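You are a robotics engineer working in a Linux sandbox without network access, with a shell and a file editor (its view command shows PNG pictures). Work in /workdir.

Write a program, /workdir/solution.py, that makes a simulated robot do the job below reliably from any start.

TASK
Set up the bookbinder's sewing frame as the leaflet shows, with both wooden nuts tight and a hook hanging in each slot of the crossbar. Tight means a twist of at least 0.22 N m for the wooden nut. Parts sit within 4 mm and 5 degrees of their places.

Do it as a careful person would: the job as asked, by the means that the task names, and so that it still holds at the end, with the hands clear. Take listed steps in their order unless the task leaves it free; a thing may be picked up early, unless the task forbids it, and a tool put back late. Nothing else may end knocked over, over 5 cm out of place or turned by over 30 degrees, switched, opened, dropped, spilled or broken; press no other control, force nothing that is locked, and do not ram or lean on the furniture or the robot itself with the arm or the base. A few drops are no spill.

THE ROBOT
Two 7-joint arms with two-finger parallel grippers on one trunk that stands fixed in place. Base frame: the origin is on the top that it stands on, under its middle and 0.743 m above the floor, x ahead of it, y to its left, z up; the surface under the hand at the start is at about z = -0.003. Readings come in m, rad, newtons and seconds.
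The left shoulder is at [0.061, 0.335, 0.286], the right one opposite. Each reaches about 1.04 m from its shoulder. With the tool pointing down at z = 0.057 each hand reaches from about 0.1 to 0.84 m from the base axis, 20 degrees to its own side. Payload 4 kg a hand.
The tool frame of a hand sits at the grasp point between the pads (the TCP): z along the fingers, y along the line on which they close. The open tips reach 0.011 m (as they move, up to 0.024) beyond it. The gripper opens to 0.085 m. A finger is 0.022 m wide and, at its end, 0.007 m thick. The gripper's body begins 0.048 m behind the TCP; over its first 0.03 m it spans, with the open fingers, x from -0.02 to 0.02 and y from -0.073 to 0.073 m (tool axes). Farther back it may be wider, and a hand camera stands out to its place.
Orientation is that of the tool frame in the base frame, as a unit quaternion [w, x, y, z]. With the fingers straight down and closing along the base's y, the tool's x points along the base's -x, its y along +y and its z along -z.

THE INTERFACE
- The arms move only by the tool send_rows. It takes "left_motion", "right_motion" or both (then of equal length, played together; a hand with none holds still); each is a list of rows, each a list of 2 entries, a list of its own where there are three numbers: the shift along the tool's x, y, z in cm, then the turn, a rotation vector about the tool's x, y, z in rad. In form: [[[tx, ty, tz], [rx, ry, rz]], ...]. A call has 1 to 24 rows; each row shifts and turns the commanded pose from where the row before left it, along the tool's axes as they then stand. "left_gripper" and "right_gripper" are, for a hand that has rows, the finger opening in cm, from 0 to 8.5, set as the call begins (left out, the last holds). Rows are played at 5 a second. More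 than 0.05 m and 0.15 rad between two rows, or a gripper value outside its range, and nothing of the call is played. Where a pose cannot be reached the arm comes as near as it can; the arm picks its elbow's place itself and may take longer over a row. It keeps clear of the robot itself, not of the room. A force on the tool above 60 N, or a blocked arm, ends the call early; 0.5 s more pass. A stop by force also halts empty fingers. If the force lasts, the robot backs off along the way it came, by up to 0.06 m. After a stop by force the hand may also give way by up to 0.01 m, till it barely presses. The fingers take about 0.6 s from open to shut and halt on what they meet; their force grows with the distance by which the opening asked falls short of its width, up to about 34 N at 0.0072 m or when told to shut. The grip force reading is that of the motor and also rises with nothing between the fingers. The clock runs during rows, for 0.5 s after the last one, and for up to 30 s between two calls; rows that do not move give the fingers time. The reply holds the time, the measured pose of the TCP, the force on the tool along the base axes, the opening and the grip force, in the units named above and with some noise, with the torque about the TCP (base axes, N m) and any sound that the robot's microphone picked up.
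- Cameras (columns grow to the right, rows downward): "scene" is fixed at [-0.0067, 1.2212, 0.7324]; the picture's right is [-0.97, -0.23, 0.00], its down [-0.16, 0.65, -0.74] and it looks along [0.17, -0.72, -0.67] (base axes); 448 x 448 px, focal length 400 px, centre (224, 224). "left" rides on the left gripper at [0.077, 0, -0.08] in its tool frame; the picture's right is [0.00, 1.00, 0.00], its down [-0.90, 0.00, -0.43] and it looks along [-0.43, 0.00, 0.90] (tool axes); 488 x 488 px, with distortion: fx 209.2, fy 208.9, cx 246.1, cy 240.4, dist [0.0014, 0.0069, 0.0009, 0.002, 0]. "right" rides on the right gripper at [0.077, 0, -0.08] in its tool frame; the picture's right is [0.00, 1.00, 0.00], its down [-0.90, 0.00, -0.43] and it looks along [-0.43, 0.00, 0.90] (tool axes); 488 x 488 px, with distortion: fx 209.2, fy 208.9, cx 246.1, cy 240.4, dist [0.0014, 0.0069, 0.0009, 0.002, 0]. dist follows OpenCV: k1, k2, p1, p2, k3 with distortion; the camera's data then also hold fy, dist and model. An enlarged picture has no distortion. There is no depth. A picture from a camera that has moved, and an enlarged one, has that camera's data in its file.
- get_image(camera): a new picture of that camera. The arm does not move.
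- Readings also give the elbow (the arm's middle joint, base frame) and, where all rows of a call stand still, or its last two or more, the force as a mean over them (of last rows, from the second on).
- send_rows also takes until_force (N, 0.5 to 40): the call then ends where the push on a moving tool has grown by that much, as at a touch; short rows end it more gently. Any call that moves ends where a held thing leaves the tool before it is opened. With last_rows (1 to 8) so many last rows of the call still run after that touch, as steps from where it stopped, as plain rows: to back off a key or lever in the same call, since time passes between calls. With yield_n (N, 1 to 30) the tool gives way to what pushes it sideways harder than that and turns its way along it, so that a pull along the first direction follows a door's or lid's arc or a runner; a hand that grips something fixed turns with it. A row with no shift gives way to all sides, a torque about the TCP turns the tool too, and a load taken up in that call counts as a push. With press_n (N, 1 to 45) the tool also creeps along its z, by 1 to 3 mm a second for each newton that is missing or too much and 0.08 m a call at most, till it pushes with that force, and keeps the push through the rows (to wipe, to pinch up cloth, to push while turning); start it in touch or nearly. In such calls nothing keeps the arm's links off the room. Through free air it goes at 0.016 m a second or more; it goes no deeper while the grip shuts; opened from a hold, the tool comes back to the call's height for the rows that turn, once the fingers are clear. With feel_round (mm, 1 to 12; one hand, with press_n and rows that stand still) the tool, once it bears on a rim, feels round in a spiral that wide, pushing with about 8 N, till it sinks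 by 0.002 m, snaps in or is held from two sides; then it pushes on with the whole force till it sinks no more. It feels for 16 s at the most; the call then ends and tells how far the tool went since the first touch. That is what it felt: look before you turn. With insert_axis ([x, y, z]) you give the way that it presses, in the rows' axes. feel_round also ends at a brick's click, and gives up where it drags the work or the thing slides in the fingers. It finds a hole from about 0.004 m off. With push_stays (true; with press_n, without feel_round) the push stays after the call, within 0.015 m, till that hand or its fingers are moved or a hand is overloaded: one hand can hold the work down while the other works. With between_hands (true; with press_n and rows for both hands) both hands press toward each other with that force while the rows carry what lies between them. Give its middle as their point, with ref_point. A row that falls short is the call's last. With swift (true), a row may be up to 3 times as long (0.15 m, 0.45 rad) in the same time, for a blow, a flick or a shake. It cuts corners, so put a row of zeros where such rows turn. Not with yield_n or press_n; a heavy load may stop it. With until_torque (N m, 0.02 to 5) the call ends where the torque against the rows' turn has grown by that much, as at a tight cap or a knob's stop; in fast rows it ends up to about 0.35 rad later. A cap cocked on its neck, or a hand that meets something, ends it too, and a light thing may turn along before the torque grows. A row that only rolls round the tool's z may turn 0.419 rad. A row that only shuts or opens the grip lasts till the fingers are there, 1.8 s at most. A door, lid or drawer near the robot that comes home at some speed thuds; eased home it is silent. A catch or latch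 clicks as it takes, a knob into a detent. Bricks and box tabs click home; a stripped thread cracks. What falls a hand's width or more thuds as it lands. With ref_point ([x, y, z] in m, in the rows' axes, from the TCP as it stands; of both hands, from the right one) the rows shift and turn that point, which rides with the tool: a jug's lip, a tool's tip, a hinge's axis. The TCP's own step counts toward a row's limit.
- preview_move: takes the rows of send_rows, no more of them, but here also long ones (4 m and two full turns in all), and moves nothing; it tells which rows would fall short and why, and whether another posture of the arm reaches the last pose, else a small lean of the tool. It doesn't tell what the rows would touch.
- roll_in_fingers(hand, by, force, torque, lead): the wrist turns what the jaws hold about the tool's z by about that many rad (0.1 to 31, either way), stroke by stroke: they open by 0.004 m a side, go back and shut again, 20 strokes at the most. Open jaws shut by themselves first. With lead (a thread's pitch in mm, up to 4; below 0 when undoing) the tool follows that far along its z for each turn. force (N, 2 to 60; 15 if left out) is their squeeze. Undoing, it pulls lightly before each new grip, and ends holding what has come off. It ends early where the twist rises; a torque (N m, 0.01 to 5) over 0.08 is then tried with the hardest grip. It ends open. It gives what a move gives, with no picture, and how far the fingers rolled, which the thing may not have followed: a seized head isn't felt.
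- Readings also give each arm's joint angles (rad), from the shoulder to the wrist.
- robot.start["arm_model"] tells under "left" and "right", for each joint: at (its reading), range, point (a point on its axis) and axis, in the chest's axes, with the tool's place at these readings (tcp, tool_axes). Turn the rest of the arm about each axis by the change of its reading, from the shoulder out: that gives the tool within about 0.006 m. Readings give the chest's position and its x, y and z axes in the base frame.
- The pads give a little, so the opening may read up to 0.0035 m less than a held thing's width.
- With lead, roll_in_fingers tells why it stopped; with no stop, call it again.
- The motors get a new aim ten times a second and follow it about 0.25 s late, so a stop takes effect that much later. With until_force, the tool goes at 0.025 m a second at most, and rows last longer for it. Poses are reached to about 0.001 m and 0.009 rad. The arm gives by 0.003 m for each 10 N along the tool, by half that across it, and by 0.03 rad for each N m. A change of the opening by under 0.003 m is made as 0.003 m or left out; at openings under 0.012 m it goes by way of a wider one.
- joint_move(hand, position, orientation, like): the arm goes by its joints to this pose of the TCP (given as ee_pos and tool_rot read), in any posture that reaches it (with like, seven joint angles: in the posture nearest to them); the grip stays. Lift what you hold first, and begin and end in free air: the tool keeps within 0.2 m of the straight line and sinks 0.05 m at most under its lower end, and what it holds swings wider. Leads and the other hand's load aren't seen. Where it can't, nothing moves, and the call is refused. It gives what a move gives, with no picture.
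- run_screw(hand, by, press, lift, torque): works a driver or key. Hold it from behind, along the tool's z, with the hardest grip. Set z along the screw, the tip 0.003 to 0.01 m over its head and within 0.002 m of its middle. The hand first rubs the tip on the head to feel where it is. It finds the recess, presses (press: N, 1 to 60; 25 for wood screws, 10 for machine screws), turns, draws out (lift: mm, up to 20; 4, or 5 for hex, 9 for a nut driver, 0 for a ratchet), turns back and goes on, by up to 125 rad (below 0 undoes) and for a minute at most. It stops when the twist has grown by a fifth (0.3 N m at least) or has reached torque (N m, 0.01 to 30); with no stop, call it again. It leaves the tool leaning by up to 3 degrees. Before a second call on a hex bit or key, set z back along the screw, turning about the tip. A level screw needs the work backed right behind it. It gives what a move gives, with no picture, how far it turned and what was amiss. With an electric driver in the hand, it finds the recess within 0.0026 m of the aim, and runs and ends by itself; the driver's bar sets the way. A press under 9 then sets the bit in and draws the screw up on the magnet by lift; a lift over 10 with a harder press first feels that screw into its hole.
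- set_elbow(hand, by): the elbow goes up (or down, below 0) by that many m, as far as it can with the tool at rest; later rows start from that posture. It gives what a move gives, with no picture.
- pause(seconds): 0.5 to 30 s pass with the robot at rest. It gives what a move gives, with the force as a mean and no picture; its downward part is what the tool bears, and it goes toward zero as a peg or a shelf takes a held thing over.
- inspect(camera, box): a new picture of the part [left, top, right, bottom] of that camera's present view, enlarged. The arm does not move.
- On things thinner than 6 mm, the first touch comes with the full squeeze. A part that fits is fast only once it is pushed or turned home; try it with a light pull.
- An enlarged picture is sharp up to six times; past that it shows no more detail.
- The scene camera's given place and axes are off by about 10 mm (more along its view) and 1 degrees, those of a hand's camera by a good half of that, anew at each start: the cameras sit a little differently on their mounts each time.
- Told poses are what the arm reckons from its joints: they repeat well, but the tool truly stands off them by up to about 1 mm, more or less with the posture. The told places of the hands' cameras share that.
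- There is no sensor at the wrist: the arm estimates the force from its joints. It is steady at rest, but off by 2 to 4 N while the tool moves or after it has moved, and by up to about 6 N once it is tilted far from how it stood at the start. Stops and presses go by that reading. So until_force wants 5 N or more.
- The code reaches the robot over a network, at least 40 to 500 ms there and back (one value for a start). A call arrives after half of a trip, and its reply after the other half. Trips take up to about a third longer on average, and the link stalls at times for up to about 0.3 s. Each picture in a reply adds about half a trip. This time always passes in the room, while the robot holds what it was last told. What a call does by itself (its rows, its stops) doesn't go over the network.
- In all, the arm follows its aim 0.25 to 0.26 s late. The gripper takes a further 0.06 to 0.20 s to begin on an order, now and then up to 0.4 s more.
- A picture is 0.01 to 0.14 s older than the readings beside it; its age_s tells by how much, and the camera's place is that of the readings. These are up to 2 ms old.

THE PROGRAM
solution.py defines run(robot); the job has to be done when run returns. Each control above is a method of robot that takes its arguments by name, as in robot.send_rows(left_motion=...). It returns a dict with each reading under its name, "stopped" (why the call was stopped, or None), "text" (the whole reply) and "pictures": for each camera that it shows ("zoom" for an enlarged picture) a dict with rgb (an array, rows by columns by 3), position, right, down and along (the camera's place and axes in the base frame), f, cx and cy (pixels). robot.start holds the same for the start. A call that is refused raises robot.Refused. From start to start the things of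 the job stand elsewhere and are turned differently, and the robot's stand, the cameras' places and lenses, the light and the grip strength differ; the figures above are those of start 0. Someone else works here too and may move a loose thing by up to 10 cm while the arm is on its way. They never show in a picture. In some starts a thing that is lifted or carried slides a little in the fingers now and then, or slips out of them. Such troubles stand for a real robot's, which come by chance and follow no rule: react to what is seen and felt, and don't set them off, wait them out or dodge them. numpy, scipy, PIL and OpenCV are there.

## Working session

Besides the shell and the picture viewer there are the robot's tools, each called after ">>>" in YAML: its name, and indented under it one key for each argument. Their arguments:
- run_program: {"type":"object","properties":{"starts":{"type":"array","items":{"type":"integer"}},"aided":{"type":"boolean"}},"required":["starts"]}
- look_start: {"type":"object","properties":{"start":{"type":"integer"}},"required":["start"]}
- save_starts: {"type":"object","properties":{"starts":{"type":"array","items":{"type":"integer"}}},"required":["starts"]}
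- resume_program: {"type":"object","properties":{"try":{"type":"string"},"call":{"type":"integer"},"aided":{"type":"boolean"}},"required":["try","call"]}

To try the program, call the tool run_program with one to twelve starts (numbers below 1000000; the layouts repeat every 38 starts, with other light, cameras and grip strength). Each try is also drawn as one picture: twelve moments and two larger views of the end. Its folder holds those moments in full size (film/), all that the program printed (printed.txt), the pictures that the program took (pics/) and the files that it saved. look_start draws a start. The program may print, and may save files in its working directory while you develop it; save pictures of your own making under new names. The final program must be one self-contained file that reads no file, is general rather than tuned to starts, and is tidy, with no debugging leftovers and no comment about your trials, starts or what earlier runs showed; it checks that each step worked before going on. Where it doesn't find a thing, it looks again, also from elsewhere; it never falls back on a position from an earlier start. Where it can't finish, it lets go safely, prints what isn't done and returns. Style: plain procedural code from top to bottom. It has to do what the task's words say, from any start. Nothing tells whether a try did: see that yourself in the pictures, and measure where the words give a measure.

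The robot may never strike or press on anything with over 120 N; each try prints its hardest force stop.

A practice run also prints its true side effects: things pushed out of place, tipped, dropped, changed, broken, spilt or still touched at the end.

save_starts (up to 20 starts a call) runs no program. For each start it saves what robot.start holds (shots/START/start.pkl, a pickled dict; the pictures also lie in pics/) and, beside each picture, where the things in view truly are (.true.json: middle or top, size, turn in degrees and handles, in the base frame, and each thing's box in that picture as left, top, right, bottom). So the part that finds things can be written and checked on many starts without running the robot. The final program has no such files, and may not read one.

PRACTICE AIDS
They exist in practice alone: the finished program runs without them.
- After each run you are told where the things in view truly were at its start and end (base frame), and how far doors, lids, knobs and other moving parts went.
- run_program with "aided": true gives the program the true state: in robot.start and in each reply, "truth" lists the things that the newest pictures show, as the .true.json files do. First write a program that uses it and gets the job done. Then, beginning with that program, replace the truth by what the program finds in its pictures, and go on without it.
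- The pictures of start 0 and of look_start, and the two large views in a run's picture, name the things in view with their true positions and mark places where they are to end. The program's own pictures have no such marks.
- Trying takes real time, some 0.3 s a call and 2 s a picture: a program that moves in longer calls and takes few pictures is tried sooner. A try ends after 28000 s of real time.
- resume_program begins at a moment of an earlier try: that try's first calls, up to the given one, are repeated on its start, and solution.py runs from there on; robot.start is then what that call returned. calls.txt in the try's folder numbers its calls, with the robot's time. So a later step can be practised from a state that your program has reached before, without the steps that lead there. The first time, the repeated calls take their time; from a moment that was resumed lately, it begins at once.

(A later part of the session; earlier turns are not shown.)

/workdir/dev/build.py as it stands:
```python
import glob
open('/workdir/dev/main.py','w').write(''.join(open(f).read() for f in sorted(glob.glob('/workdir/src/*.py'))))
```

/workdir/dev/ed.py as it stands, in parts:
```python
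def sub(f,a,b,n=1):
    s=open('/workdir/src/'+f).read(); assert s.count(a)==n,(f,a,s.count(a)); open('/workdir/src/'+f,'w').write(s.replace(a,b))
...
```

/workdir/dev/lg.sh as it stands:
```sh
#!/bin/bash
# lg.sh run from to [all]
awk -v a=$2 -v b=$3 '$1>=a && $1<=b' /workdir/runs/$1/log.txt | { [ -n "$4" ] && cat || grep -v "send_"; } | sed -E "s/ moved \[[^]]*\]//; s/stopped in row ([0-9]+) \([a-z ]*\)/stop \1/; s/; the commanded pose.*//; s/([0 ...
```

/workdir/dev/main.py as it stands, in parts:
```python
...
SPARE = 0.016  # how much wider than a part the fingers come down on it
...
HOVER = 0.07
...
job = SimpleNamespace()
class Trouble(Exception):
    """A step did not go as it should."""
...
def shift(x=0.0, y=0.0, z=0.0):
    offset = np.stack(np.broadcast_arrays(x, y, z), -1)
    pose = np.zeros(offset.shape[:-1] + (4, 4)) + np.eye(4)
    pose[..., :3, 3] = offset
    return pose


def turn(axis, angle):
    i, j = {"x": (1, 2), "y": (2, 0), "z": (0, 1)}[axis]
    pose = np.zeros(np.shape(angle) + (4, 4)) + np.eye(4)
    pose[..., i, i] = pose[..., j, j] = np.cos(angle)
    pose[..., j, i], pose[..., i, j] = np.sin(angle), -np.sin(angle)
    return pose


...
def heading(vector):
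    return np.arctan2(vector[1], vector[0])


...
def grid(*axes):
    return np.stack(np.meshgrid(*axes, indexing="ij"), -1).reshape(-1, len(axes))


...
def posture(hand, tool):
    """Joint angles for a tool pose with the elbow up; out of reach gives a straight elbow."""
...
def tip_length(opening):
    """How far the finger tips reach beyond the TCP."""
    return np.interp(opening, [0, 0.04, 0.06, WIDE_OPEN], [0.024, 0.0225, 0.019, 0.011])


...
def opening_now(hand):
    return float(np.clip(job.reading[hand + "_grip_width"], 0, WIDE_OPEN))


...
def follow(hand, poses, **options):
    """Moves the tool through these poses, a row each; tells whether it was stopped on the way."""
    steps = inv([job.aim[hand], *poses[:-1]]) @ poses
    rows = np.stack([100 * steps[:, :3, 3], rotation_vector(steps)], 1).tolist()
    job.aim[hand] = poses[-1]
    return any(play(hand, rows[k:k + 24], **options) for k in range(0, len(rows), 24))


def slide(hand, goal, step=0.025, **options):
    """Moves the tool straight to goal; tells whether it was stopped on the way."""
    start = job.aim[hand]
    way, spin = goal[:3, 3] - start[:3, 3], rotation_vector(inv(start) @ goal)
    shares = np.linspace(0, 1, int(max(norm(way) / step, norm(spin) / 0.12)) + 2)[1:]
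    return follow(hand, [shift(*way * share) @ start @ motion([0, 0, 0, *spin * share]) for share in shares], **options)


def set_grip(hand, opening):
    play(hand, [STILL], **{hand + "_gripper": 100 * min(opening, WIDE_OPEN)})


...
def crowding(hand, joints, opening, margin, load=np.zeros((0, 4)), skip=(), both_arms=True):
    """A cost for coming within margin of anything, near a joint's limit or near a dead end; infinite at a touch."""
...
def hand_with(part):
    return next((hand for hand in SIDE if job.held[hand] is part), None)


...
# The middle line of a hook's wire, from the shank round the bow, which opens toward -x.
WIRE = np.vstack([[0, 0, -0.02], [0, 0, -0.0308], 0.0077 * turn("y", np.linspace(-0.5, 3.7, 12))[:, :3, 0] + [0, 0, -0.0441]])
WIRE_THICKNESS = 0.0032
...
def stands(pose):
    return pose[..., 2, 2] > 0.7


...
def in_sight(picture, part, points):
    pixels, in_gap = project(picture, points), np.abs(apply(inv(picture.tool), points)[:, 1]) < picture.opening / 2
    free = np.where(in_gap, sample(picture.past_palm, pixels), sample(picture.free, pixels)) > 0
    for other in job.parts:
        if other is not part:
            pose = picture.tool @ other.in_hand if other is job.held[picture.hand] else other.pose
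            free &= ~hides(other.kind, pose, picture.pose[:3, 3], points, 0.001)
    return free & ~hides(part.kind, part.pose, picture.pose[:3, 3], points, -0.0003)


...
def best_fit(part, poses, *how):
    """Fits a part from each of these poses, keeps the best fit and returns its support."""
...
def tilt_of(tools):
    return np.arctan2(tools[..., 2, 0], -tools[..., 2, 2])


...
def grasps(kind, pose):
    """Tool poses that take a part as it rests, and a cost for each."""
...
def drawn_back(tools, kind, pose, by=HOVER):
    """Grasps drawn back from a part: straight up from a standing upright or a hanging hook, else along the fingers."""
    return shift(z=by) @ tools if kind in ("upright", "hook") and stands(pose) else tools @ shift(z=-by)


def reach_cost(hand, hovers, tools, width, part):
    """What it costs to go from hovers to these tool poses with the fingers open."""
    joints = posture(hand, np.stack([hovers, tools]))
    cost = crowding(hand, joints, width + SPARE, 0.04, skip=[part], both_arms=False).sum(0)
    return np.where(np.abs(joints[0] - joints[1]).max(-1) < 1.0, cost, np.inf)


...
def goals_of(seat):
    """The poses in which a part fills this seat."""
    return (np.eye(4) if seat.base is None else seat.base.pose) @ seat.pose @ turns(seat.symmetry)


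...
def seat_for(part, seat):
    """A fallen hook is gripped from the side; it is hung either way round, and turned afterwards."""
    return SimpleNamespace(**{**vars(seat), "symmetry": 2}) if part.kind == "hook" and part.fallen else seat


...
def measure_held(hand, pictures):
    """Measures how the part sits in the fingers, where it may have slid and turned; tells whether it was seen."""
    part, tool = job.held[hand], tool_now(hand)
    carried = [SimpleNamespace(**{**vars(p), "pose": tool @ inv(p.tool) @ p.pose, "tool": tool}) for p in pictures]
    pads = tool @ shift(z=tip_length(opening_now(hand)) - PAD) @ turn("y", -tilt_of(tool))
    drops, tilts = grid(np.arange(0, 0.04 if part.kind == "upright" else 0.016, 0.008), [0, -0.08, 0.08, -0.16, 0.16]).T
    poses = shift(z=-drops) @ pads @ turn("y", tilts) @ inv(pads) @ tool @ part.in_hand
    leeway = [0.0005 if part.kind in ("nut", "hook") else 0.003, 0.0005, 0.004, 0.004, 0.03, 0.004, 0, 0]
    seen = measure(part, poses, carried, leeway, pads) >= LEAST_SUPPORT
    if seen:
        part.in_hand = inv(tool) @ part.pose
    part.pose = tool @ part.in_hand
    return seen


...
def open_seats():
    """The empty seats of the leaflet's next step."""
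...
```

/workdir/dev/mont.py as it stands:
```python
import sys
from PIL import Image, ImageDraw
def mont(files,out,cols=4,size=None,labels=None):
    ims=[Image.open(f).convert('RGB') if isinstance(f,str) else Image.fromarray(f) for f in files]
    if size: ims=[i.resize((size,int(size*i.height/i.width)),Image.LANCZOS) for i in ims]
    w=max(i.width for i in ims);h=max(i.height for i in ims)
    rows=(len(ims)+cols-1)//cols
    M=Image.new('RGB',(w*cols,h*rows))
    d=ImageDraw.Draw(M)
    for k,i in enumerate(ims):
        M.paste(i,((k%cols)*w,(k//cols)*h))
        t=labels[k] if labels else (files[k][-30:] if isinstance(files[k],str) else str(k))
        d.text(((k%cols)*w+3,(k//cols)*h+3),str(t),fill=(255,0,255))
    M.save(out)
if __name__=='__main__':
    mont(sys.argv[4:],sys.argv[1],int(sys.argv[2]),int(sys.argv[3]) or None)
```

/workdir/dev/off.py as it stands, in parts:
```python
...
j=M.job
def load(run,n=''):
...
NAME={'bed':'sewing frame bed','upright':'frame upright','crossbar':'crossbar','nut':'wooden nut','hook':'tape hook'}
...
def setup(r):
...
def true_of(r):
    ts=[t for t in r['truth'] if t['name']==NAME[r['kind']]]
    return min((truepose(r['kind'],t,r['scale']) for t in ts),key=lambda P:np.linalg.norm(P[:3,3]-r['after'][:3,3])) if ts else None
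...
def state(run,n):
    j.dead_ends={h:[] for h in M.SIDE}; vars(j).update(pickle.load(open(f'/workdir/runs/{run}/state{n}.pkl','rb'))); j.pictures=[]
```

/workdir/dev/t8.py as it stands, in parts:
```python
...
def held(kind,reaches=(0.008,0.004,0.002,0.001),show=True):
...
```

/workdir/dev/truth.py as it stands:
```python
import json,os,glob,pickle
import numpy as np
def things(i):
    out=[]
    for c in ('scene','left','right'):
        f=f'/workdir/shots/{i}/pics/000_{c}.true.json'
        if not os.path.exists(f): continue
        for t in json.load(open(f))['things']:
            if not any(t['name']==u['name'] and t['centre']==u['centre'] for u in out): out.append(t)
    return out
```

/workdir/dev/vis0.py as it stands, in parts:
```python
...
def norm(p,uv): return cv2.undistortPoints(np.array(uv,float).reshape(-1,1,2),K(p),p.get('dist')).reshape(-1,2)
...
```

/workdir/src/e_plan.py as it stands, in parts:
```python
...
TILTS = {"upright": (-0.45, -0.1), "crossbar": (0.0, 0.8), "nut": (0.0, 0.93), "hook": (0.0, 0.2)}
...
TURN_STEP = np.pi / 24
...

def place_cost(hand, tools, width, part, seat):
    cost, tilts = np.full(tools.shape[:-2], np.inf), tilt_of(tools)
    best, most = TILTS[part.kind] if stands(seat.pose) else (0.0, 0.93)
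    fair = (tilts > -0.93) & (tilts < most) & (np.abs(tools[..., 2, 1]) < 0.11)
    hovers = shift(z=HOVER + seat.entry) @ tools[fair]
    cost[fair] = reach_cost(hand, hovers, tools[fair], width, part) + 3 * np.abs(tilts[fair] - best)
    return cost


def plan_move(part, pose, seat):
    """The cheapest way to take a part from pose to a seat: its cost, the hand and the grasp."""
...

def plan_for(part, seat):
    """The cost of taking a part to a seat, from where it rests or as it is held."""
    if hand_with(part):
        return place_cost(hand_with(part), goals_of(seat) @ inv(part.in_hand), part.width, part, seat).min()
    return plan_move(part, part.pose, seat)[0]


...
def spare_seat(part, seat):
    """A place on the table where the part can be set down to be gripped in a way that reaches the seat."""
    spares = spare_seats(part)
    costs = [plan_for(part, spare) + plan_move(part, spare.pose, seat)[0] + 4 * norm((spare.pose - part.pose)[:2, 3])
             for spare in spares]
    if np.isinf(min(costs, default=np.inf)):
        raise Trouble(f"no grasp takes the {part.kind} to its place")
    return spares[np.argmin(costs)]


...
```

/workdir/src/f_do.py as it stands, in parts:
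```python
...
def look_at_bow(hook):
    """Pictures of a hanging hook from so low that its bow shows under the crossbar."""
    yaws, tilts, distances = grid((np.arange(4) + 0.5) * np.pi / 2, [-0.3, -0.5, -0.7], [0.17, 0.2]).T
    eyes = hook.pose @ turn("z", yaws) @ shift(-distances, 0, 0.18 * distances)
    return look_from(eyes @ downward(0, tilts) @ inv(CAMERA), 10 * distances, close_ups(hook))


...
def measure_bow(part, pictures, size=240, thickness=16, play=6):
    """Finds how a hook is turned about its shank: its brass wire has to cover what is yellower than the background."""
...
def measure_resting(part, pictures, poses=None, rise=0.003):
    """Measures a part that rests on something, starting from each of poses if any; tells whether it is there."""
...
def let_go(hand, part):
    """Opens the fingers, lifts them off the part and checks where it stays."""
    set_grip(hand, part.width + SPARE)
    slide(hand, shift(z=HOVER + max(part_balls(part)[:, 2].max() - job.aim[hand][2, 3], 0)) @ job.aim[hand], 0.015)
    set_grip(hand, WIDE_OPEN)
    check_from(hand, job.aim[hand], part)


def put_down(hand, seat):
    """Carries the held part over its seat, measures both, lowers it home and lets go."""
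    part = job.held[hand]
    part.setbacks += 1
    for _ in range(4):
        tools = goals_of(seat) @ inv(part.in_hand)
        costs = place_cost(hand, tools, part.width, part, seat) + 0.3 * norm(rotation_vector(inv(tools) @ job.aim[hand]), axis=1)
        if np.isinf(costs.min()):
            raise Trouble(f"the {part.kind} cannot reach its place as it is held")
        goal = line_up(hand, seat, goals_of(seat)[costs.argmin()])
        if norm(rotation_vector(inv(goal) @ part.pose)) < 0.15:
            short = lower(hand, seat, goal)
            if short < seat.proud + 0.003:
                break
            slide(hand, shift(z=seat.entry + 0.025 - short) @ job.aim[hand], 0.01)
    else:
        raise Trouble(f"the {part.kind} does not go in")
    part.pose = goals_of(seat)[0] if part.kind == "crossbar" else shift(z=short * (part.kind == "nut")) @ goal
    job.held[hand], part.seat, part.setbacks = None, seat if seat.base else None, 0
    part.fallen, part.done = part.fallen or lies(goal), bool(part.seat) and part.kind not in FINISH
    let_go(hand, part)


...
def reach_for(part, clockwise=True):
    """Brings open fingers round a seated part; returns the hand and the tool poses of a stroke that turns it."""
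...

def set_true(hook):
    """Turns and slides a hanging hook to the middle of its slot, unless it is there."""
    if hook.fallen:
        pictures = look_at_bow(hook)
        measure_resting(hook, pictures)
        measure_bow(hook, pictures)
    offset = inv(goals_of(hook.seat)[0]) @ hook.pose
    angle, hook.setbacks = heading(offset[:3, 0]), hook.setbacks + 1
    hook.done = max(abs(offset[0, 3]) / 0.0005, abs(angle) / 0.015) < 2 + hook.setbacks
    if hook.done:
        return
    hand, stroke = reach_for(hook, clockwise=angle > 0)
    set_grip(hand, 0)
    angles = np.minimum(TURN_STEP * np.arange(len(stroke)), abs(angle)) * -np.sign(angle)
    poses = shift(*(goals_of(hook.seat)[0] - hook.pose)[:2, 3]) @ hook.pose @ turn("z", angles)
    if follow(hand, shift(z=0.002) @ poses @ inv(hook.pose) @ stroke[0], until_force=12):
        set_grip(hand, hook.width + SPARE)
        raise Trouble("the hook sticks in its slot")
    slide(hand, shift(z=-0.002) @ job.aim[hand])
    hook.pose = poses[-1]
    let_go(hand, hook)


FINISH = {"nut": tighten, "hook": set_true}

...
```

View /tmp/a.png

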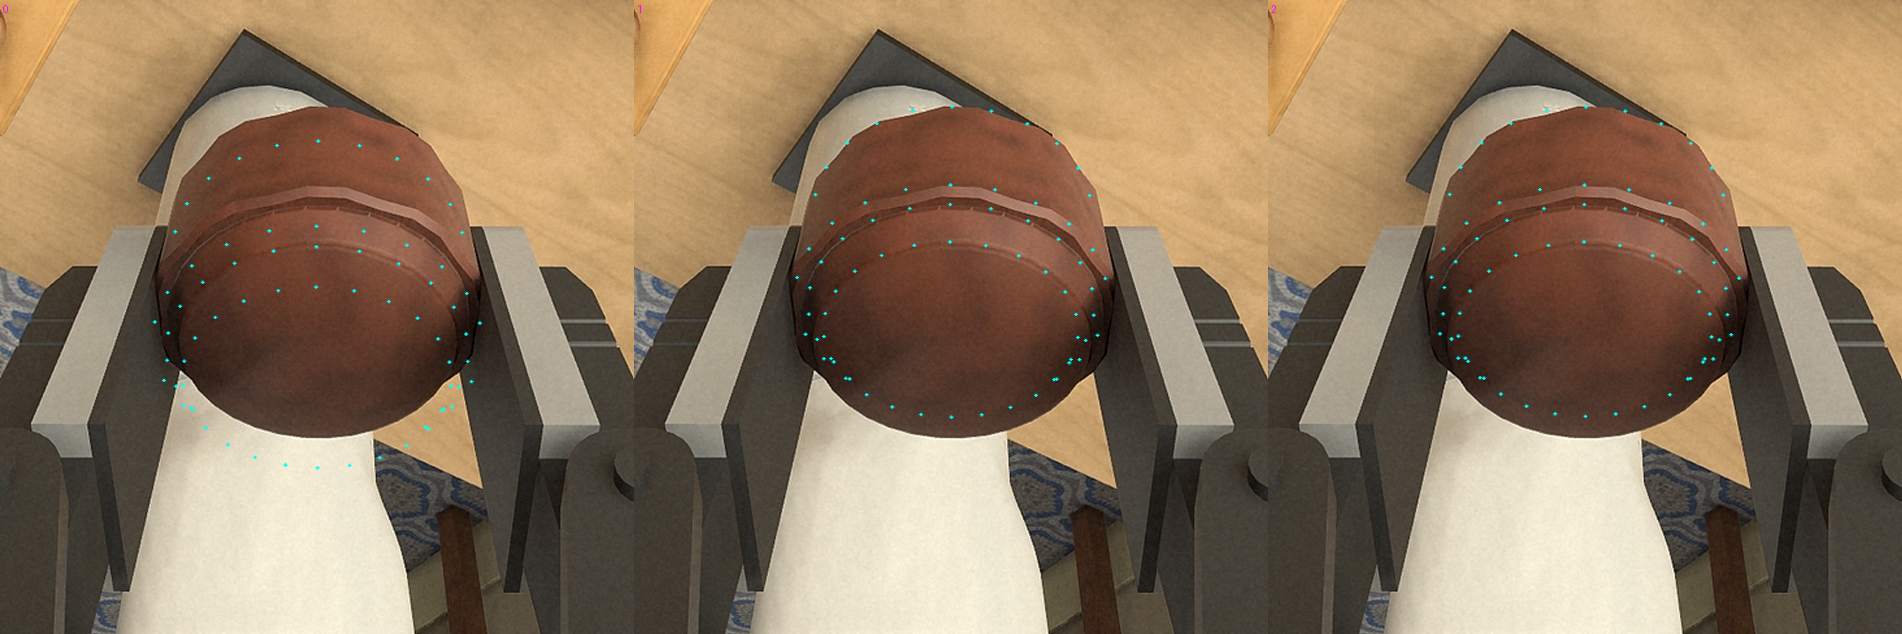

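```bash
cd /workdir/dev; ./lg.sh 030_start13 886 914 a; cat > s6.py <<'E'
from off import *
from numpy.linalg import inv, norm
H=[]
for run in sorted(glob.glob('/workdir/runs/02[4-9]_*')+glob.glob('/workdir/runs/03*_*')):
    run=run.split('/')[-1]
    for f in sorted(glob.glob(f'/workdir/runs/{run}/fits*.pkl')):
      for r in pickle.load(open(f,'rb')):
        if r['tag']!='held': continue
        part,pics=setup(r); T=true_of(r)
        if T is None: continue
        tool=pics[-1].tool; pads=tool@M.turn('y',-M.tilt_of(tool)); d=(T-r['before'])[:3,3]@pads[:3,:3]*1000; e=(r['after']-T)[:3,3]@pads[:3,:3]*1000
        if r['kind'] in('nut','hook'): r['run']=run; H.append(r)
        t=min([t for t in r['truth'] if t['name']==NAME[r['kind']]],key=lambda t:norm(t['centre']-T[:3,3]))
        if norm(d)>2.6: print(run,r['kind'],'slid',d.round(1),'err',e.round(1),'sup %.2f'%r['support'],'tilt',t['tilt'],'tool tilt %.0f'%np.degrees(M.tilt_of(tool)))
print(len(H)); pickle.dump(H[::2]+[r for r in H[1::2] if norm((true_of(r)-r['before'])[:3,3])>.0026],open('/workdir/runs/held3.pkl','wb'))
E
python s6.py
```

```text
 886.8 rest nut sup 0.77 at [337. 430. 6.] err [ 0.3 0.1 -1.5] yaw 0.0 tilt 0.0/0
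 889.5 send_ l {'left_gripper': 5.5304} p [0.3377, 0.4424, 0.0897] F [-1.1, 0.8, 1.0] M [-0.22, -0.19, 0.08] w 0.0553 
 893.1 send_ l {'until_force': 7} p [0.3368, 0.4321, 0.0198] F [-0.2, 2.2, 0.9] M [-0.42, 0.25, 0.13] w 0.0553 
 894.3 rest nut sup 0.84 at [337. 430. 6.] err [ 0.1 0.2 -1.5] yaw 0.0 tilt 0.0/0
 896.6 send_ l {'left_gripper': 0} p [0.3369, 0.4322, 0.02] F [-0.2, 2.2, 0.9] M [-0.41, 0.27, 0.12] w 0.038 
 899.1 < pick_up left tilt -9
 899.1 > put_down left nut
 913.1 held nut sup 0.46 at [ 180. -197. 265.] err [-3.6 -3.2 -8.4] yaw 0.0 tilt 2.5/1
 913.1 !! put_down the nut is not to be seen in the fingers state 0
024_start18 hook slid [ 2.8  0.  -1.1] err [-2.1 -0.   0. ] sup 0.87 tilt 2 tool tilt -6
024_start18 hook slid [ 3.8  0.3 -0.7] err [-2.6 -0.5  0.4] sup 0.93 tilt 5 tool tilt -24
024_start18 hook slid [ 4.1 -0.1 -0.5] err [-3.   0.   0.1] sup 0.95 tilt 6 tool tilt -30
024_start18 hook slid [4.2 0.2 2. ] err [-2.8  0.2 -0.5] sup 0.93 tilt 7 tool tilt -34
024_start18 hook slid [ 4.2 -0.2 -0.5] err [-0.2  0.1  0.2] sup 0.81 tilt 8 tool tilt -40
024_start18 hook slid [-3.9  0.3  0.1] err [ 1.9 -0.5 -0.9] sup 0.75 tilt 4 tool tilt -53
024_start18 hook slid [2.8 0.1 0.4] err [-1.1 -0.5 -0.5] sup 0.77 tilt 7 tool tilt -48
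024_start19 hook slid [ 4.3 -0.3 -0.9] err [-2.8  0.1  0.1] sup 0.89 tilt 7 tool tilt -4
024_start9 upright slid [-226.9  -79.2   83.1] err [227.1  79.4 -79.9] sup 0.89 tilt 0 tool tilt -26
024_start9 hook slid [ 60.8 -15.7 100.2] err [-61.9  15.6 -99.1] sup 0.95 tilt 0 tool tilt 0
024_start9 hook slid [-59.9  14.6 100.9] err [  59.4  -14.7 -100.8] sup 0.95 tilt 0 tool tilt -0
024_start9 hook slid [ 1.2 -0.3 -2.4] err [-1.5  0.1  2.3] sup 0.95 tilt 1 tool tilt 1
024_start9 hook slid [ -0.6   0.6 100.2] err [  0.   -0.8 -99.2] sup 0.99 tilt 0 tool tilt -0
024_start9 hook slid [  1.6  -0.2 100.2] err [ -2.2  -0.  -98.9] sup 0.98 tilt 0 tool tilt -0
024_start9 hook slid [  1.5   1.1 100.5] err [ -2.5  -1.4 -99.4] sup 0.92 tilt 0 tool tilt 0
026_start37 crossbar slid [ 0.  -0.1  4.2] err [ 1.2 -0.1  0.2] sup 0.87 tilt 0 tool tilt -0
026_start37 hook slid [-0.7 -0.8  3.4] err [ 0.3  0.4 -0.6] sup 0.96 tilt 1 tool tilt -9
029_start18 nut slid [ 1.1  0.1 -3.3] err [-1.3 -0.2  0.5] sup 0.71 tilt 0 tool tilt -9
029_start19 crossbar slid [0.3 0.1 5.5] err [-0.   0.  -0.5] sup 0.81 tilt 0 tool tilt -0
029_start19 nut slid [-12.2   0.1  13. ] err [ 11.8  -0.1 -12.7] sup 0.87 tilt 90 tool tilt -39
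029_start21 hook slid [ 2.3 -0.5 -1.3] err [-2.5  0.5  1.6] sup 0.88 tilt 1 tool tilt -16
029_start21 hook slid [ 1.9  0.4 -2.2] err [-1.7 -0.3  2.3] sup 0.93 tilt 2 tool tilt -16
029_start29 upright slid [-0.1  0.2  5.4] err [-1.3 -0.5  0.3] sup 0.85 tilt 0 tool tilt -26
029_start33 upright slid [-2.4  0.4 -1.3] err [ 1.1 -0.5  0.8] sup 0.83 tilt 0 tool tilt -26
030_start0 hook slid [-2.5  0.4  1.1] err [ 1.6 -0.9 -1. ] sup 0.61 tilt 2 tool tilt -32
030_start0 hook slid [ 18.9   0.4 -20.3] err [-19.   -0.8  19.4] sup 0.85 tilt 90 tool tilt -38
030_start1 hook slid [  0.3 -21.6 -18.5] err [-1.1 21.5 20.3] sup 0.60 tilt 92 tool tilt 7
030_start13 upright slid [-0.1 -0.7  3.1] err [-0.5  0.5  8.8] sup 0.81 tilt 85 tool tilt -26
030_start13 nut slid [ 4.7 -0.7  0.2] err [-4.3  0.6  8.4] sup 0.46 tilt 1 tool tilt -9
030_start13 nut slid [ 4.8 -0.2  0.1] err [-4.1 -0.1  7.9] sup 0.46 tilt 1 tool tilt -9
030_start13 nut slid [ 4.  -0.6  0.3] err [-1.9  0.8 10.1] sup 0.45 tilt 1 tool tilt -9
030_start13 nut slid [ 3.4 -0.2  0.1] err [-4.2  0.   4.3] sup 0.46 tilt 1 tool tilt -9
030_start2 hook slid [ -2.1 -21.6 -17.4] err [ 1.8 21.6 17.8] sup 0.72 tilt 91 tool tilt -9
030_start2 hook slid [ 19.7  -2.5 -20.4] err [-19.9   2.2  20.5] sup 0.78 tilt 91 tool tilt 0
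030_start5 upright slid [-0.  -0.2  4.8] err [-0.8 -0.   1.8] sup 0.81 tilt 0 tool tilt -26
185
```

```bash
cd /workdir/dev; cat > s7.py <<'E'
from off import *
from numpy.linalg import inv, norm
H=[r for r in pickle.load(open('/workdir/runs/held3.pkl','rb')) if r['run']!='024_start9' and norm((true_of(r)-r['before'])[:3,3])<.008]
rows=[]
for r in H:
    part,pics=setup(r); T=true_of(r); tool=pics[-1].tool; hand=pics[-1].hand
    pads = tool @ M.shift(z=M.tip_length(M.opening_now(hand)) - M.PAD) @ M.turn("y", -M.tilt_of(tool)); row=[]
    for lx in(.0005,.003):
        drops, tilts = M.grid([0,.008], [0, -0.1, 0.1]).T
        poses = M.shift(z=-drops) @ pads @ M.turn("y", tilts) @ inv(pads) @ r['before']
        s=M.best_fit(part,poses,pics,[lx, 0.0005, 0.004, 0.004, 0.03, 0.004, 0, 0],M.CLOSE_REACHES,[r['kind']]+['shank']*(r['kind']=='hook'),pads)
        e=(part.pose-T)[:3,3]@pads[:3,:3]*1000; row+=[s,e[0],e[2]]
    rows.append([r['kind']=='hook']+row)
    if max(abs(row[1]),abs(row[4]))>1.3: print(r['run'],r['kind'],np.round(row,2))
rows=np.array(rows)
for k in(0,1): print(k,(rows[:,0]==k).sum(),np.percentile(np.abs(rows[rows[:,0]==k,1:]),[5,50,90],axis=0).round(2))
E
time python s7.py
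```

```text
024_start15 hook [ 0.84 -1.15 -0.04  0.84 -1.43  0.36]
024_start15 hook [ 0.86 -1.61  0.55  0.87 -1.51  0.47]
024_start18 hook [ 0.88 -2.38  0.17  0.87 -1.44 -0.41]
024_start18 hook [ 0.92 -1.94  0.01  0.83 -2.09 -0.34]
024_start18 hook [ 0.91 -0.53  1.04  0.9  -1.4   1.6 ]
024_start18 hook [ 0.9  -3.13  0.55  0.92 -3.12  0.71]
024_start18 hook [ 0.93 -2.82  0.12  0.95 -4.54  0.89]
024_start18 hook [ 0.77 -2.19 -0.17  0.8  -5.08  0.52]
024_start18 hook [ 0.71 -1.   -0.86  0.86 -4.77 -0.29]
024_start19 hook [ 0.86 -3.    0.22  0.86 -3.16  0.42]
026_start32 hook [ 0.92  0.1  -0.19  0.93 -1.5   1.78]
026_start32 hook [ 0.95 -0.71  0.92  0.93 -1.31  2.01]
026_start4 hook [ 0.88 -1.13 -0.35  0.89 -1.79  0.39]
029_start15 hook [ 0.88  1.62 -0.82  0.88 -0.23  0.5 ]
029_start19 nut [ 0.5  -1.49  0.66  0.52 -1.58  0.15]
029_start19 hook [ 0.87  0.4  -1.02  0.86 -1.85  0.43]
029_start21 hook [ 0.93 -1.68  2.27  0.9  -1.95  2.57]
029_start34 hook [ 0.94 -1.51  1.04  0.94 -0.86  0.78]
030_start0 hook [ 0.61  1.5  -0.94  0.65 -0.71 -0.42]
030_start13 nut [ 0.45 -3.98  7.96  0.69 -1.72  1.98]
030_start13 nut [ 0.47 -2.86  8.39  0.75 -0.05  1.65]
030_start13 hook [ 0.84 -1.25  0.21  0.85 -1.64  0.79]
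030_start5 hook [ 0.89 -0.42  0.23  0.88 -1.61  1.31]
030_start5 hook [ 0.78 -1.23  0.63  0.8  -1.96  1.08]
024_start18 hook [ 0.93 -2.77 -0.46  0.92 -4.23  0.08]
024_start18 hook [ 0.84  4.   -0.05  0.95 -0.46  0.12]
029_start21 hook [ 0.89 -1.69  1.29  0.89 -0.63  0.55]
030_start13 nut [ 0.48 -3.88  7.61  0.69 -1.21  1.64]
030_start13 nut [ 0.45 -3.76  8.21  0.69 -0.7   1.46]
0 23 [[0.46 0.16 0.03 0.62 0.06 0.09]
 [0.7  0.72 0.6  0.7  0.8  0.42]
 [0.75 3.58 7.89 0.75 1.21 1.61]]
1 66 [[0.78 0.08 0.05 0.8  0.07 0.07]
 [0.89 0.51 0.46 0.89 0.84 0.51]
 [0.94 2.07 1.04 0.94 2.02 1.67]]
real	1m41.440s
user	3m19.807s
sys	0m1.039s
```

```bash
cd /workdir/dev; ./lg.sh 030_start0 1513 1750; ./lg.sh 030_start1 1107 1600
```

```text
1513.3 rest hook sup 0.82 at [330. 324. 179.] err [-0.3 0.5 -0.6] yaw -3.7 tilt 0.0/0
1513.3 side hook sup 1.00 at [330. 324. 179.] err [-0.3 0.5 -0.6] yaw -4.7 tilt 0.0/0
1513.3 > pick_up hook hook
1528.1 rest hook sup 0.91 at [181. 187. 53.] err [0.3 0.2 0.5] yaw -0.2 tilt 0.0/0
1535.8 rest hook sup 0.88 at [181. 187. 53.] err [ 0.3 -0.1 0.2] yaw 0.0 tilt 0.0/0
1542.4 rest hook sup 0.96 at [181. 187. 53.] err [ 0.3 -0.1 0.2] yaw 0.4 tilt 0.0/0
1546.7 < pick_up left tilt -9
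1546.7 > put_down left hook
1558.2 held hook sup 0.89 at [393. 312. 280.] err [0. 0. 0.3] yaw 0.4 tilt 0.2/0
1558.2 base crossbar sup 0.83 at [330. 323. 189.] err [-1.6 0.4 0.4] yaw 0.2 tilt 0.0/0
1571.4 < lower short -0.4
1581.7 base crossbar sup 0.88 at [333. 323. 189.] err [0.7 0. 0.4] yaw 0.3 tilt 0.0/0
1581.7 rest hook sup 0.94 at [392. 312. 180.] err [ 0.6 -0.1 -0.5] yaw 1.3 tilt 0.0/0
1581.7 > set_true hook
1581.7 > reach_for hook
1581.7 < plan_turning left tilt -0 n 40
1603.1 base crossbar sup 0.89 at [333. 323. 190.] err [0.6 0.4 0.5] yaw 0.2 tilt 0.0/0
1603.1 rest hook sup 0.93 at [391. 312. 180.] err [0.1 0.2 0.1] yaw 1.2 tilt 0.0/0
1632.6 base crossbar sup 0.87 at [332. 323. 189.] err [ 0.5 0.2 -0.1] yaw 0.2 tilt 0.0/0
1632.6 rest hook sup 0.96 at [394. 312. 180.] err [ 0.2 0.6 -0.4] yaw 1.2 tilt 0.0/0
1632.6 > set_true hook
1632.6 > spare_seat hook hook
1632.6 > pick_up hook hook
1650.0 rest hook sup 0.91 at [398. 56. 32.] err [0.2 0.8 0.8] yaw -1.0 tilt 180.0/180
1657.2 rest hook sup 0.81 at [398. 55. 32.] err [-0.1 -0.1 0.8] yaw -11.0 tilt 180.0/180
1661.5 < pick_up left tilt 52
1661.5 > put_down left hook
1675.7 held hook sup 0.85 at [425. -11. 69.] err [0.7 0.5 1.4] yaw 49.7 tilt 95.0/90
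1685.1 < lower short 8.7
1694.0 rest hook sup 0.86 at [421. -17. 3.] err [-0.4 0.3 -0.5] yaw 0.1 tilt 80.9/82
1694.0 > pick_up hook hook
1717.6 rest hook sup 0.72 at [421. -16. 4.] err [-0.4 0.9 0.5] yaw -0.4 tilt 82.0/82
1725.5 rest hook sup 0.82 at [420. -17. 4.] err [-0.6 0.5 0.4] yaw -0.8 tilt 81.8/82
1729.9 < pick_up right tilt 52
1729.9 > put_down right hook
1740.1 held hook sup 0.69 at [271. 335. 282.] err [-0.1 -0.8 0.6] yaw 4.1 tilt 0.4/1
1740.1 base crossbar sup 0.85 at [333. 323. 190.] err [0.9 0.4 0.6] yaw 0.4 tilt 0.0/0
1740.1 !! put_down the hook cannot reach its place as it is held state 2
1745.9 > spare_seat hook hook
1745.9 !! spare_seat no grasp takes the hook to its place state 3
1749.5 > spare_seat hook hook
1749.5 !! spare_seat no grasp takes the hook to its place state 4
1107.5 !! put_down the hook slipped out of the fingers state 2
1111.9 > seek hook
1111.9 > survey 
1201.4 suspect 2 hook 42 at [413. 333. 16.] err [-11.4 21.7 -24. ] yaw -87.0 tilt 0.0/82
1201.4 suspect 2 hook 42 at [464. 194. 16.] err [ 39.6 -117.1 -24. ] yaw 20.8 tilt 0.0/82
1201.4 suspect 2 hook 42 at [471. 666. -18.] err [ 47.5 355.3 -58.1] yaw -9.9 tilt 0.0/82
1201.4 > look_at hook 
1245.7 rest hook sup 0.78 at [423. 311. 41.] err [-0.7 0.4 0.9] yaw -0.7 tilt 81.8/82
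1245.7 > pick_up hook hook
1264.1 rest hook sup 0.86 at [155. 24. 58.] err [0.8 1.1 0.6] yaw 0.8 tilt 0.0/0
1271.6 rest hook sup 0.93 at [154. 24. 58.] err [0.5 1. 0.6] yaw 0.6 tilt 0.0/0
1276.6 < pick_up left tilt -0
1276.6 > put_down left hook
1289.9 held hook sup 0.89 at [498. 354. 293.] err [-0.1 -0.6 0.5] yaw 0.2 tilt 1.7/0
1289.9 base crossbar sup 0.79 at [497. 290. 198.] err [-0. -0.9 -0.8] yaw 0.1 tilt 0.0/0
1310.4 held hook sup 0.90 at [497. 355. 292.] err [ 0.5 -0.4 0.6] yaw 0.1 tilt 2.6/1
1310.4 base crossbar sup 0.69 at [497. 290. 199.] err [ 0.2 -0.7 0.2] yaw 0.2 tilt 0.0/0
1325.6 < lower short -0.2
1337.3 base crossbar sup 0.77 at [497. 291. 199.] err [0.3 0.2 0. ] yaw 0.2 tilt 0.0/0
1337.3 rest hook sup 0.85 at [497. 355. 190.] err [-0.2 1. 1. ] yaw 0.2 tilt 0.0/0
1337.3 > set_true hook
1337.3 > pick_up hook hook
1351.0 rest hook sup 0.88 at [142. 79. 58.] err [ 0.7 -0.4 1.3] yaw 0.6 tilt 0.0/0
1358.7 rest hook sup 0.96 at [141. 78. 58.] err [ 0.3 -0.8 1.3] yaw 1.1 tilt 0.0/0
1363.8 < pick_up left tilt -0
1363.8 > put_down left hook
1375.8 held hook sup 0.87 at [497. 226. 291.] err [ 0.2 0.9 -0.8] yaw -0.9 tilt 1.2/0
1375.8 base crossbar sup 0.76 at [497. 293. 199.] err [0.2 1.6 0.2] yaw 0.1 tilt 0.0/0
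1395.8 held hook sup 0.92 at [497. 228. 294.] err [ 0.1 1.3 -0.2] yaw 1.1 tilt 1.0/1
1395.8 base crossbar sup 0.75 at [497. 292. 199.] err [ 0.2 1.3 -0.1] yaw 0.1 tilt 0.0/0
1410.9 < lower short -0.6
1422.5 base crossbar sup 0.82 at [497. 292. 199.] err [0.4 1. 0.2] yaw 0.1 tilt 0.0/0
1422.5 rest hook sup 0.89 at [498. 227. 189.] err [0.3 0.9 0.4] yaw 1.1 tilt 0.0/0
1422.5 > set_true hook
1422.5 > pick_up hook hook
1436.2 rest hook sup 0.80 at [423. 311. 41.] err [-1.1 0.1 1.2] yaw -0.3 tilt 83.1/82
1436.2 !! pick_up no grasp takes the hook to its place state 3
1442.7 > spare_seat hook hook
1442.7 > pick_up hook hook
1463.5 rest hook sup 0.87 at [423. 311. 40.] err [-0.7 -0.2 -0. ] yaw 0.8 tilt 81.7/82
1471.8 rest hook sup 0.69 at [423. 310. 40.] err [-1.4 -0.6 0.1] yaw -0.7 tilt 82.1/82
1476.7 < pick_up right tilt -34
1476.7 > put_down right hook
1491.7 held hook sup 0.60 at [173. 262. 67.] err [ 0.1 1. -2.6] yaw -0.8 tilt 90.0/92
1503.3 < lower short -2.2
1514.5 rest hook sup 0.88 at [177. 266. 5.] err [0.3 0.6 0.3] yaw 0.2 tilt 82.4/82
1514.5 > pick_up hook hook
1530.1 rest hook sup 0.81 at [177. 266. 6.] err [-0.1 0.6 0.8] yaw -0.6 tilt 82.4/82
1538.4 rest hook sup 0.86 at [177. 266. 5.] err [-0. 0.7 0.3] yaw -0.7 tilt 81.1/82
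1543.6 < pick_up right tilt 34
1543.6 > put_down right hook
1557.5 held hook sup 0.89 at [499. 292. 293.] err [ 0.6 -0. -0.6] yaw -2.1 tilt 1.1/1
1557.5 base crossbar sup 0.83 at [498. 290. 198.] err [ 0.7 -0.5 -1. ] yaw 0.1 tilt 0.0/0
1572.7 < lower short 3.0
1584.2 base crossbar sup 0.76 at [498. 291. 198.] err [ 0.5 -0.4 -0.6] yaw 0.2 tilt 0.0/0
1584.2 rest hook sup 0.95 at [496. 291. 189.] err [ 0.2 -0.4 -0.3] yaw -3.8 tilt 0.0/0
1584.2 > set_true hook
1593.9 rest hook sup 0.87 at [496. 290. 189.] err [-0.1 -0.7 -0.2] yaw -3.8 tilt 0.0/0
1593.9 side hook sup 1.00 at [496. 290. 189.] err [-0.1 -0.7 -0.2] yaw -2.8 tilt 0.0/0
1593.9 > look_at crossbar 
```

```bash
cd /workdir/dev; cat > e1.py <<'E'
from ed import *
sub('c_parts','''[0, 0, -0.0308], 0.0077 * turn("y", np.linspace(-0.5, 3.7, 12))[:, :3, 0] + [0, 0, -0.0441]])''','''[0, 0, -0.0326], 0.00745 * turn("y", np.linspace(-0.85, 3.38, 12))[:, :3, 0] + [0, 0, -0.0434]])''')
sub('c_parts','''        if other is not part:
            pose = picture.tool''','''        if other is not part and not (part.seat and other is part.seat.base):
            pose = picture.tool''')
sub('f_do','''[0.0005 if part.kind in ("nut", "hook") else 0.003,''','''[0.001 if part.kind == "hook" else 0.003,''')
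E
cat ed.py; python e1.py; cat p7.py; cat > p11.py <<'E'
from off import *
from numpy.linalg import inv, norm
state('030_start0',2); part=j.held['right']; seat=M.seat_for(part,M.open_seats()[0]); tools=M.goals_of(seat)@inv(part.in_hand)
print(M.tilt_of(tools),tools[:,2,1],M.posture('right',tools))
state('030_start13',7); part=[p for p in j.parts if not p.seat][0]; print(part.pose, inv(j.bed.pose)@part.pose)
picks,costs=M.grasps('hook',part.pose)
for h in M.SIDE:
    J=M.posture(h,picks); ok=((J>M.JOINT_LOW)&(J<M.JOINT_HIGH)).all(1)
    print(h,ok.reshape(-1,13).astype(int)); print(M.crowding(h,J,.036,.04,skip=[part],both_arms=False).reshape(-1,13).round(1))
    print(M.reach_cost(h,M.drawn_back(picks,'hook',part.pose),picks,.02,part).reshape(-1,13).round(1))
E
python p11.py
```

```text
def sub(f,a,b,n=1):
    s=open('/workdir/src/'+f).read(); assert s.count(a)==n,(f,a,s.count(a)); open('/workdir/src/'+f,'w').write(s.replace(a,b))
def fn(f,name,new):
    s=open('/workdir/src/'+f).read(); i=s.index('def '+name+'('); k=s.find('\n\n\n',i); k=len(s)-1 if k<0 else k
    open('/workdir/src/'+f,'w').write(s[:i]+new.strip('\n')+s[k:] if new else s[:i]+s[k+3:])
from off import *
from numpy.linalg import norm,inv
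for run,n in(('029_start29',1),('029_start34',6),('029_start15',1),('029_start13',0)):
    state(run,n); print('==',run)
    for p in j.parts: p.fallen=not M.stands(p.pose)
    seats=M.open_seats()
    for part in M.parts_of(seats[0].kind):
        if part.seat or not part.fallen: continue
        if '15' in run: part.pose=part.pose@M.shift(z=-.04)@M.turn('x',np.pi)
        picks,costs=M.grasps(part.kind,part.pose); w=M.grip_width(part.kind,part.pose)
        for hand in M.SIDE:
            rc=M.reach_cost(hand,M.drawn_back(picks,part.kind,part.pose),picks,w,part); print(hand,'reach',' '.join('%.0f'%x if x<99 else '.' for x in rc+costs))
        for seat in seats:
            seat=M.seat_for(part,seat); c=M.plan_for(part,seat); print('direct',c); t=time.time()
            if np.isinf(c):
                try: s=M.spare_seat(part,seat); print('spare',s.pose[:3,3],M.plan_for(part,s),M.plan_move(part,s.pose,seat)[:2],time.time()-t)
                except M.Trouble as e: print(e)
r=[r for r in recs('029_start15') if r['kind']=='hook' and r['tag']=='rest'][-1]; part,pics=setup(r); part.pose=r['after']
print(M.measure_resting(part,pics),part.pose[:3,3],part.pose[:3,2],part.pose[:3,0])
[-0.5229 -0.5229] [-0.0033 -0.0033] [[ 1.2581  1.3378  0.      0.     -0.0138  2.3266 -0.0204]
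 [ 1.2701  0.6211  0.      1.3985  0.0285  0.5995  3.0967]]
[[-0.2271  0.9737  0.0162  0.2237]
 [ 0.1709  0.0562 -0.9837 -0.187 ]
 [-0.9588 -0.2206 -0.1791  0.0427]
 [ 0.      0.      0.      1.    ]] [[ 0.2241 -0.9746  0.0008  0.0885]
 [-0.1748 -0.0394  0.9838 -0.0087]
 [-0.9588 -0.2206 -0.1791  0.0115]
 [ 0.      0.      0.      1.    ]]
left [[1 1 1 1 1 1 1 1 1 1 0 0 0]
 [0 0 0 1 1 1 1 1 1 1 1 1 0]
 [1 1 1 1 1 1 1 1 1 1 1 1 0]
 [0 1 1 1 1 1 1 1 1 1 1 1 1]]
[[inf inf inf inf inf inf inf inf inf inf inf inf inf]
 [inf inf inf inf inf inf inf inf inf inf inf inf inf]
 [inf inf inf inf inf inf inf inf inf inf inf inf inf]
 [inf inf inf inf inf inf inf inf inf inf inf inf inf]]
[[inf inf inf inf inf inf inf inf inf inf inf inf inf]
 [inf inf inf inf inf inf inf inf inf inf inf inf inf]
 [inf inf inf inf inf inf inf inf inf inf inf inf inf]
 [inf inf inf inf inf inf inf inf inf inf inf inf inf]]
right [[1 1 1 1 1 1 0 0 0 0 0 0 0]
 [0 0 0 0 0 0 0 1 1 1 1 1 1]
 [1 1 1 1 1 1 0 0 0 0 0 0 0]
 [0 0 0 0 0 0 0 1 1 1 1 1 1]]
[[inf inf inf inf inf inf inf inf inf inf inf inf inf]
 [inf inf inf inf inf inf inf inf inf inf inf inf inf]
 [inf inf inf inf inf inf inf inf inf inf inf inf inf]
 [inf inf inf inf inf inf inf inf inf inf inf inf inf]]
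[[inf inf inf inf inf inf inf inf inf inf inf inf inf]
 [inf inf inf inf inf inf inf inf inf inf inf inf inf]
 [inf inf inf inf inf inf inf inf inf inf inf inf inf]
 [inf inf inf inf inf inf inf inf inf inf inf inf inf]]Traceback (most recent call last):
  File "/workdir/dev/e1.py", line 2, in <module>
    sub('c_parts','''[0, 0, -0.0308], 0.0077 * turn("y", np.linspace(-0.5, 3.7, 12))[:, :3, 0] + [0, 0, -0.0441]])''','''[0, 0, -0.0326], 0.00745 * turn("y", np.linspace(-0.85, 3.38, 12))[:, :3, 0] + [0, 0, -0.0434]])''')
    ~~~^^^^^^^^^^^^^^^^^^^^^^^^^^^^^^^^^^^^^^^^^^^^^^^^^^^^^^^^^^^^^^^^^^^^^^^^^^^^^^^^^^^^^^^^^^^^^^^^^^^^^^^^^^^^^^^^^^^^^^^^^^^^^^^^^^^^^^^^^^^^^^^^^^^^^^^^^^^^^^^^^^^^^^^^^^^^^^^^^^^^^^^^^^^^^^^^^^^^^^^^^^^^^^^^^^^^^^
  File "/workdir/dev/ed.py", line 2, in sub
    s=open('/workdir/src/'+f).read(); assert s.count(a)==n,(f,a,s.count(a)); open('/workdir/src/'+f,'w').write(s.replace(a,b))
      ~~~~^^^^^^^^^^^^^^^^^^^
FileNotFoundError: [Errno 2] No such file or directory: '/workdir/src/c_parts'
```

```bash
cd /workdir/dev; sed -i -E "s/'(c_parts|f_do)'/'\1.py'/" e1.py; cat >> e1.py <<'E'
fn('e_plan.py','place_cost','''
def place_cost(hand, tools, width, part, seat, ease=0.0):
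    """What it costs to come down to these tool poses with a part; ease widens the limits that a plan has to keep."""
    cost, tilts = np.full(tools.shape[:-2], np.inf), tilt_of(tools)
    best, most = TILTS[part.kind] if stands(seat.pose) else (0.0, 0.93)
    fair = (tilts > -0.93 - ease) & (tilts < most + ease) & (np.abs(tools[..., 2, 1]) < 0.11 + ease)
    hovers = shift(z=HOVER + seat.entry - 0.1 * ease) @ tools[fair]
    cost[fair] = reach_cost(hand, hovers, tools[fair], width, part) + 3 * np.abs(tilts[fair] - best)
    return cost


def carrying_costs(part, seat):
    """The cost of taking a held part to each of a seat's goals."""
    return place_cost(hand_with(part), goals_of(seat) @ inv(part.in_hand), part.width, part, seat, ease=0.2)
''')
fn('e_plan.py','plan_for','''
def plan_for(part, seat):
    """The cost of taking a part to a seat, from where it rests or as it is held."""
    return carrying_costs(part, seat).min() if hand_with(part) else plan_move(part, part.pose, seat)[0]
''')
sub('e_plan.py','''    costs = [plan_for(part, spare) + plan_move(part, spare.pose, seat)[0] + 4 * norm((spare.pose - part.pose)[:2, 3])
             for spare in spares]''','''    costs = [plan_for(part, spare) + min(plan_move(part, spare.pose, seat)[0], 100) + 4 * norm((spare.pose - part.pose)[:2, 3])
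             for spare in spares]''')
sub('f_do.py','''costs = place_cost(hand, tools, part.width, part, seat) + 0.3''','''costs = carrying_costs(part, seat) + 0.3''')
fn('f_do.py','set_true','''
def set_true(hook):
    """Looks at a hanging hook from the side, then turns and slides it to the middle of its slot unless it is there."""
    pictures = look_at_bow(hook)
    side_view = SimpleNamespace(**vars(hook))
    if measure_resting(side_view, pictures):
        measure_bow(side_view, pictures)
        hook.pose = shift(*(hook.pose - side_view.pose)[:3, 3]) @ side_view.pose
    offset = inv(goals_of(hook.seat)[0]) @ hook.pose
    angle, hook.setbacks = heading(offset[:3, 0]), hook.setbacks + 1
    hook.done = max(abs(offset[0, 3]) / 0.0005, abs(angle) / 0.01) < 3.5 + hook.setbacks
    if hook.done:
        return
    hand, stroke = reach_for(hook, clockwise=angle > 0)
    set_grip(hand, 0)
    angles = np.unique(np.minimum(TURN_STEP * np.arange(len(stroke)), abs(angle))) * -np.sign(angle)
    poses = shift(*(goals_of(hook.seat)[0] - hook.pose)[:2, 3]) @ hook.pose @ turn("z", angles)
    if follow(hand, shift(z=0.002) @ poses @ inv(hook.pose) @ stroke[0], until_force=12):
        set_grip(hand, hook.width + SPARE)
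        raise Trouble("the hook sticks in its slot")
    slide(hand, shift(z=-0.002) @ job.aim[hand])
    hook.pose = poses[-1]
    let_go(hand, hook)
''')
E
python e1.py; python build.py; ./lg.sh 030_start5 280 900 | head -70
```

```text
 286.3 rest upright sup 0.80 at [779. 706. 100.] err [ 0.3 0. -0.3] yaw 0.1 tilt 0.0/0
 291.2 < pick_up left tilt -34
 291.2 > put_down left upright
 302.7 held upright sup 0.84 at [363. 595. 185.] err [ 0.8 -0.1 -1. ] yaw 1.2 tilt 0.3/0
 302.7 base bed sup 0.93 at [352. 447. 8.] err [ 1.1 0.4 -1.1] yaw 0.3 tilt 0.0/0
 327.3 < lower short 2.9
 339.1 rest upright sup 0.86 at [364. 595. 108.] err [ 0.9 -0.3 -0.8] yaw 0.3 tilt 0.0/0
 339.1 > pick_up crossbar crossbar
 350.7 rest crossbar sup 0.93 at [595. 531. 1.] err [ 0. -0.3 -1.1] yaw -0.1 tilt 0.0/0
 358.6 rest crossbar sup 0.92 at [595. 531. 1.] err [ 0.1 -0.1 -0.8] yaw -0.1 tilt 0.0/0
 365.3 rest crossbar sup 0.81 at [595. 531. 1.] err [-0. -0.2 -0.8] yaw -0.1 tilt 0.0/0
 370.1 < pick_up left tilt -0
 370.1 > put_down left crossbar
 383.3 held crossbar sup 0.85 at [306. 467. 277.] err [-0. -1.3 -1.5] yaw 0.3 tilt 0.5/0
 383.3 base bed sup 1.00 at [351. 447. 8.] err [ 0.5 0.2 -0.7] yaw -0.2 tilt 0.0/0
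 394.3 < lower short -2.2
 405.6 rest crossbar sup 0.76 at [305. 469. 191.] err [ 0.2 -1.4 -0.4] yaw -0.1 tilt 0.0/0
 405.6 > seek nut
 405.6 > survey
 537.2 suspect 2 nut 42 at [590. 581. 10.] err [ -1.4 -135.4 6.5] yaw -0.3 tilt 0.0/0
 537.2 suspect 2 nut 42 at [566. 598. 10.] err [ -24.5 -118.3 5.5] yaw 0.3 tilt 0.0/0
 537.2 suspect 2 nut 42 at [611. 567. 10.] err [ 19.8 -149.2 6.3] yaw 0.4 tilt 0.0/0
 537.2 > look_at nut 
 551.8 rest nut sup 0.31 at [598. 595. 10.] err [ 6.7 -121.3 6.3] yaw -0.3 tilt 89.1/0
 551.8 > look_at nut 
 568.1 rest nut sup 0.23 at [565. 592. 11.] err [ -26. -124. 7.3] yaw -0.3 tilt 71.0/0
 568.1 > look_at nut 
 583.0 rest nut sup 0.23 at [610. 567. 6.] err [ 19. -148.7 1.7] yaw -0.0 tilt 89.7/0
 583.0 > look_at nut 
 597.7 rest nut sup 0.19 at [735. 721. 13.] err [144.3 5.3 9.4] yaw 0.1 tilt 85.1/0
 597.7 !! seek one nut is not to be seen state 0
 605.7 > seek nut
 605.7 > survey
 731.0 suspect 3 nut 42 at [ 925. 1258. 5.] err [333.8 541.5 1.4] yaw 0.1 tilt 0.0/0
 731.0 suspect 3 nut 42 at [119. 298. 4.] err [-351.7 -450.3 0.4] yaw 0.0 tilt 0.0/0
 731.0 suspect 3 nut 42 at [ 39. 394. 3.] err [-431.8 -354.5 -1.1] yaw -0.1 tilt 0.0/0
 731.0 > look_at nut 
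 731.0 rest nut sup 0.00 at [ 925. 1258. 5.] err [333.8 541.5 1.4] yaw 0.0 tilt 0.0/0
 731.0 > look_at nut 
 753.1 rest nut sup 0.36 at [110. 299. 3.] err [-360.8 -449. -1.4] yaw 0.4 tilt 90.3/0
 753.1 > look_at nut 
 776.8 rest nut sup 0.39 at [ 36. 389. 10.] err [-434.6 -359. 6.4] yaw 0.2 tilt 136.0/0
 776.8 > look_at nut 
 785.7 !! look_at the right arm finds no free way state 1
 785.7 !! seek the right arm finds no free way state 2
 789.7 > seek nut
 789.7 > survey
```

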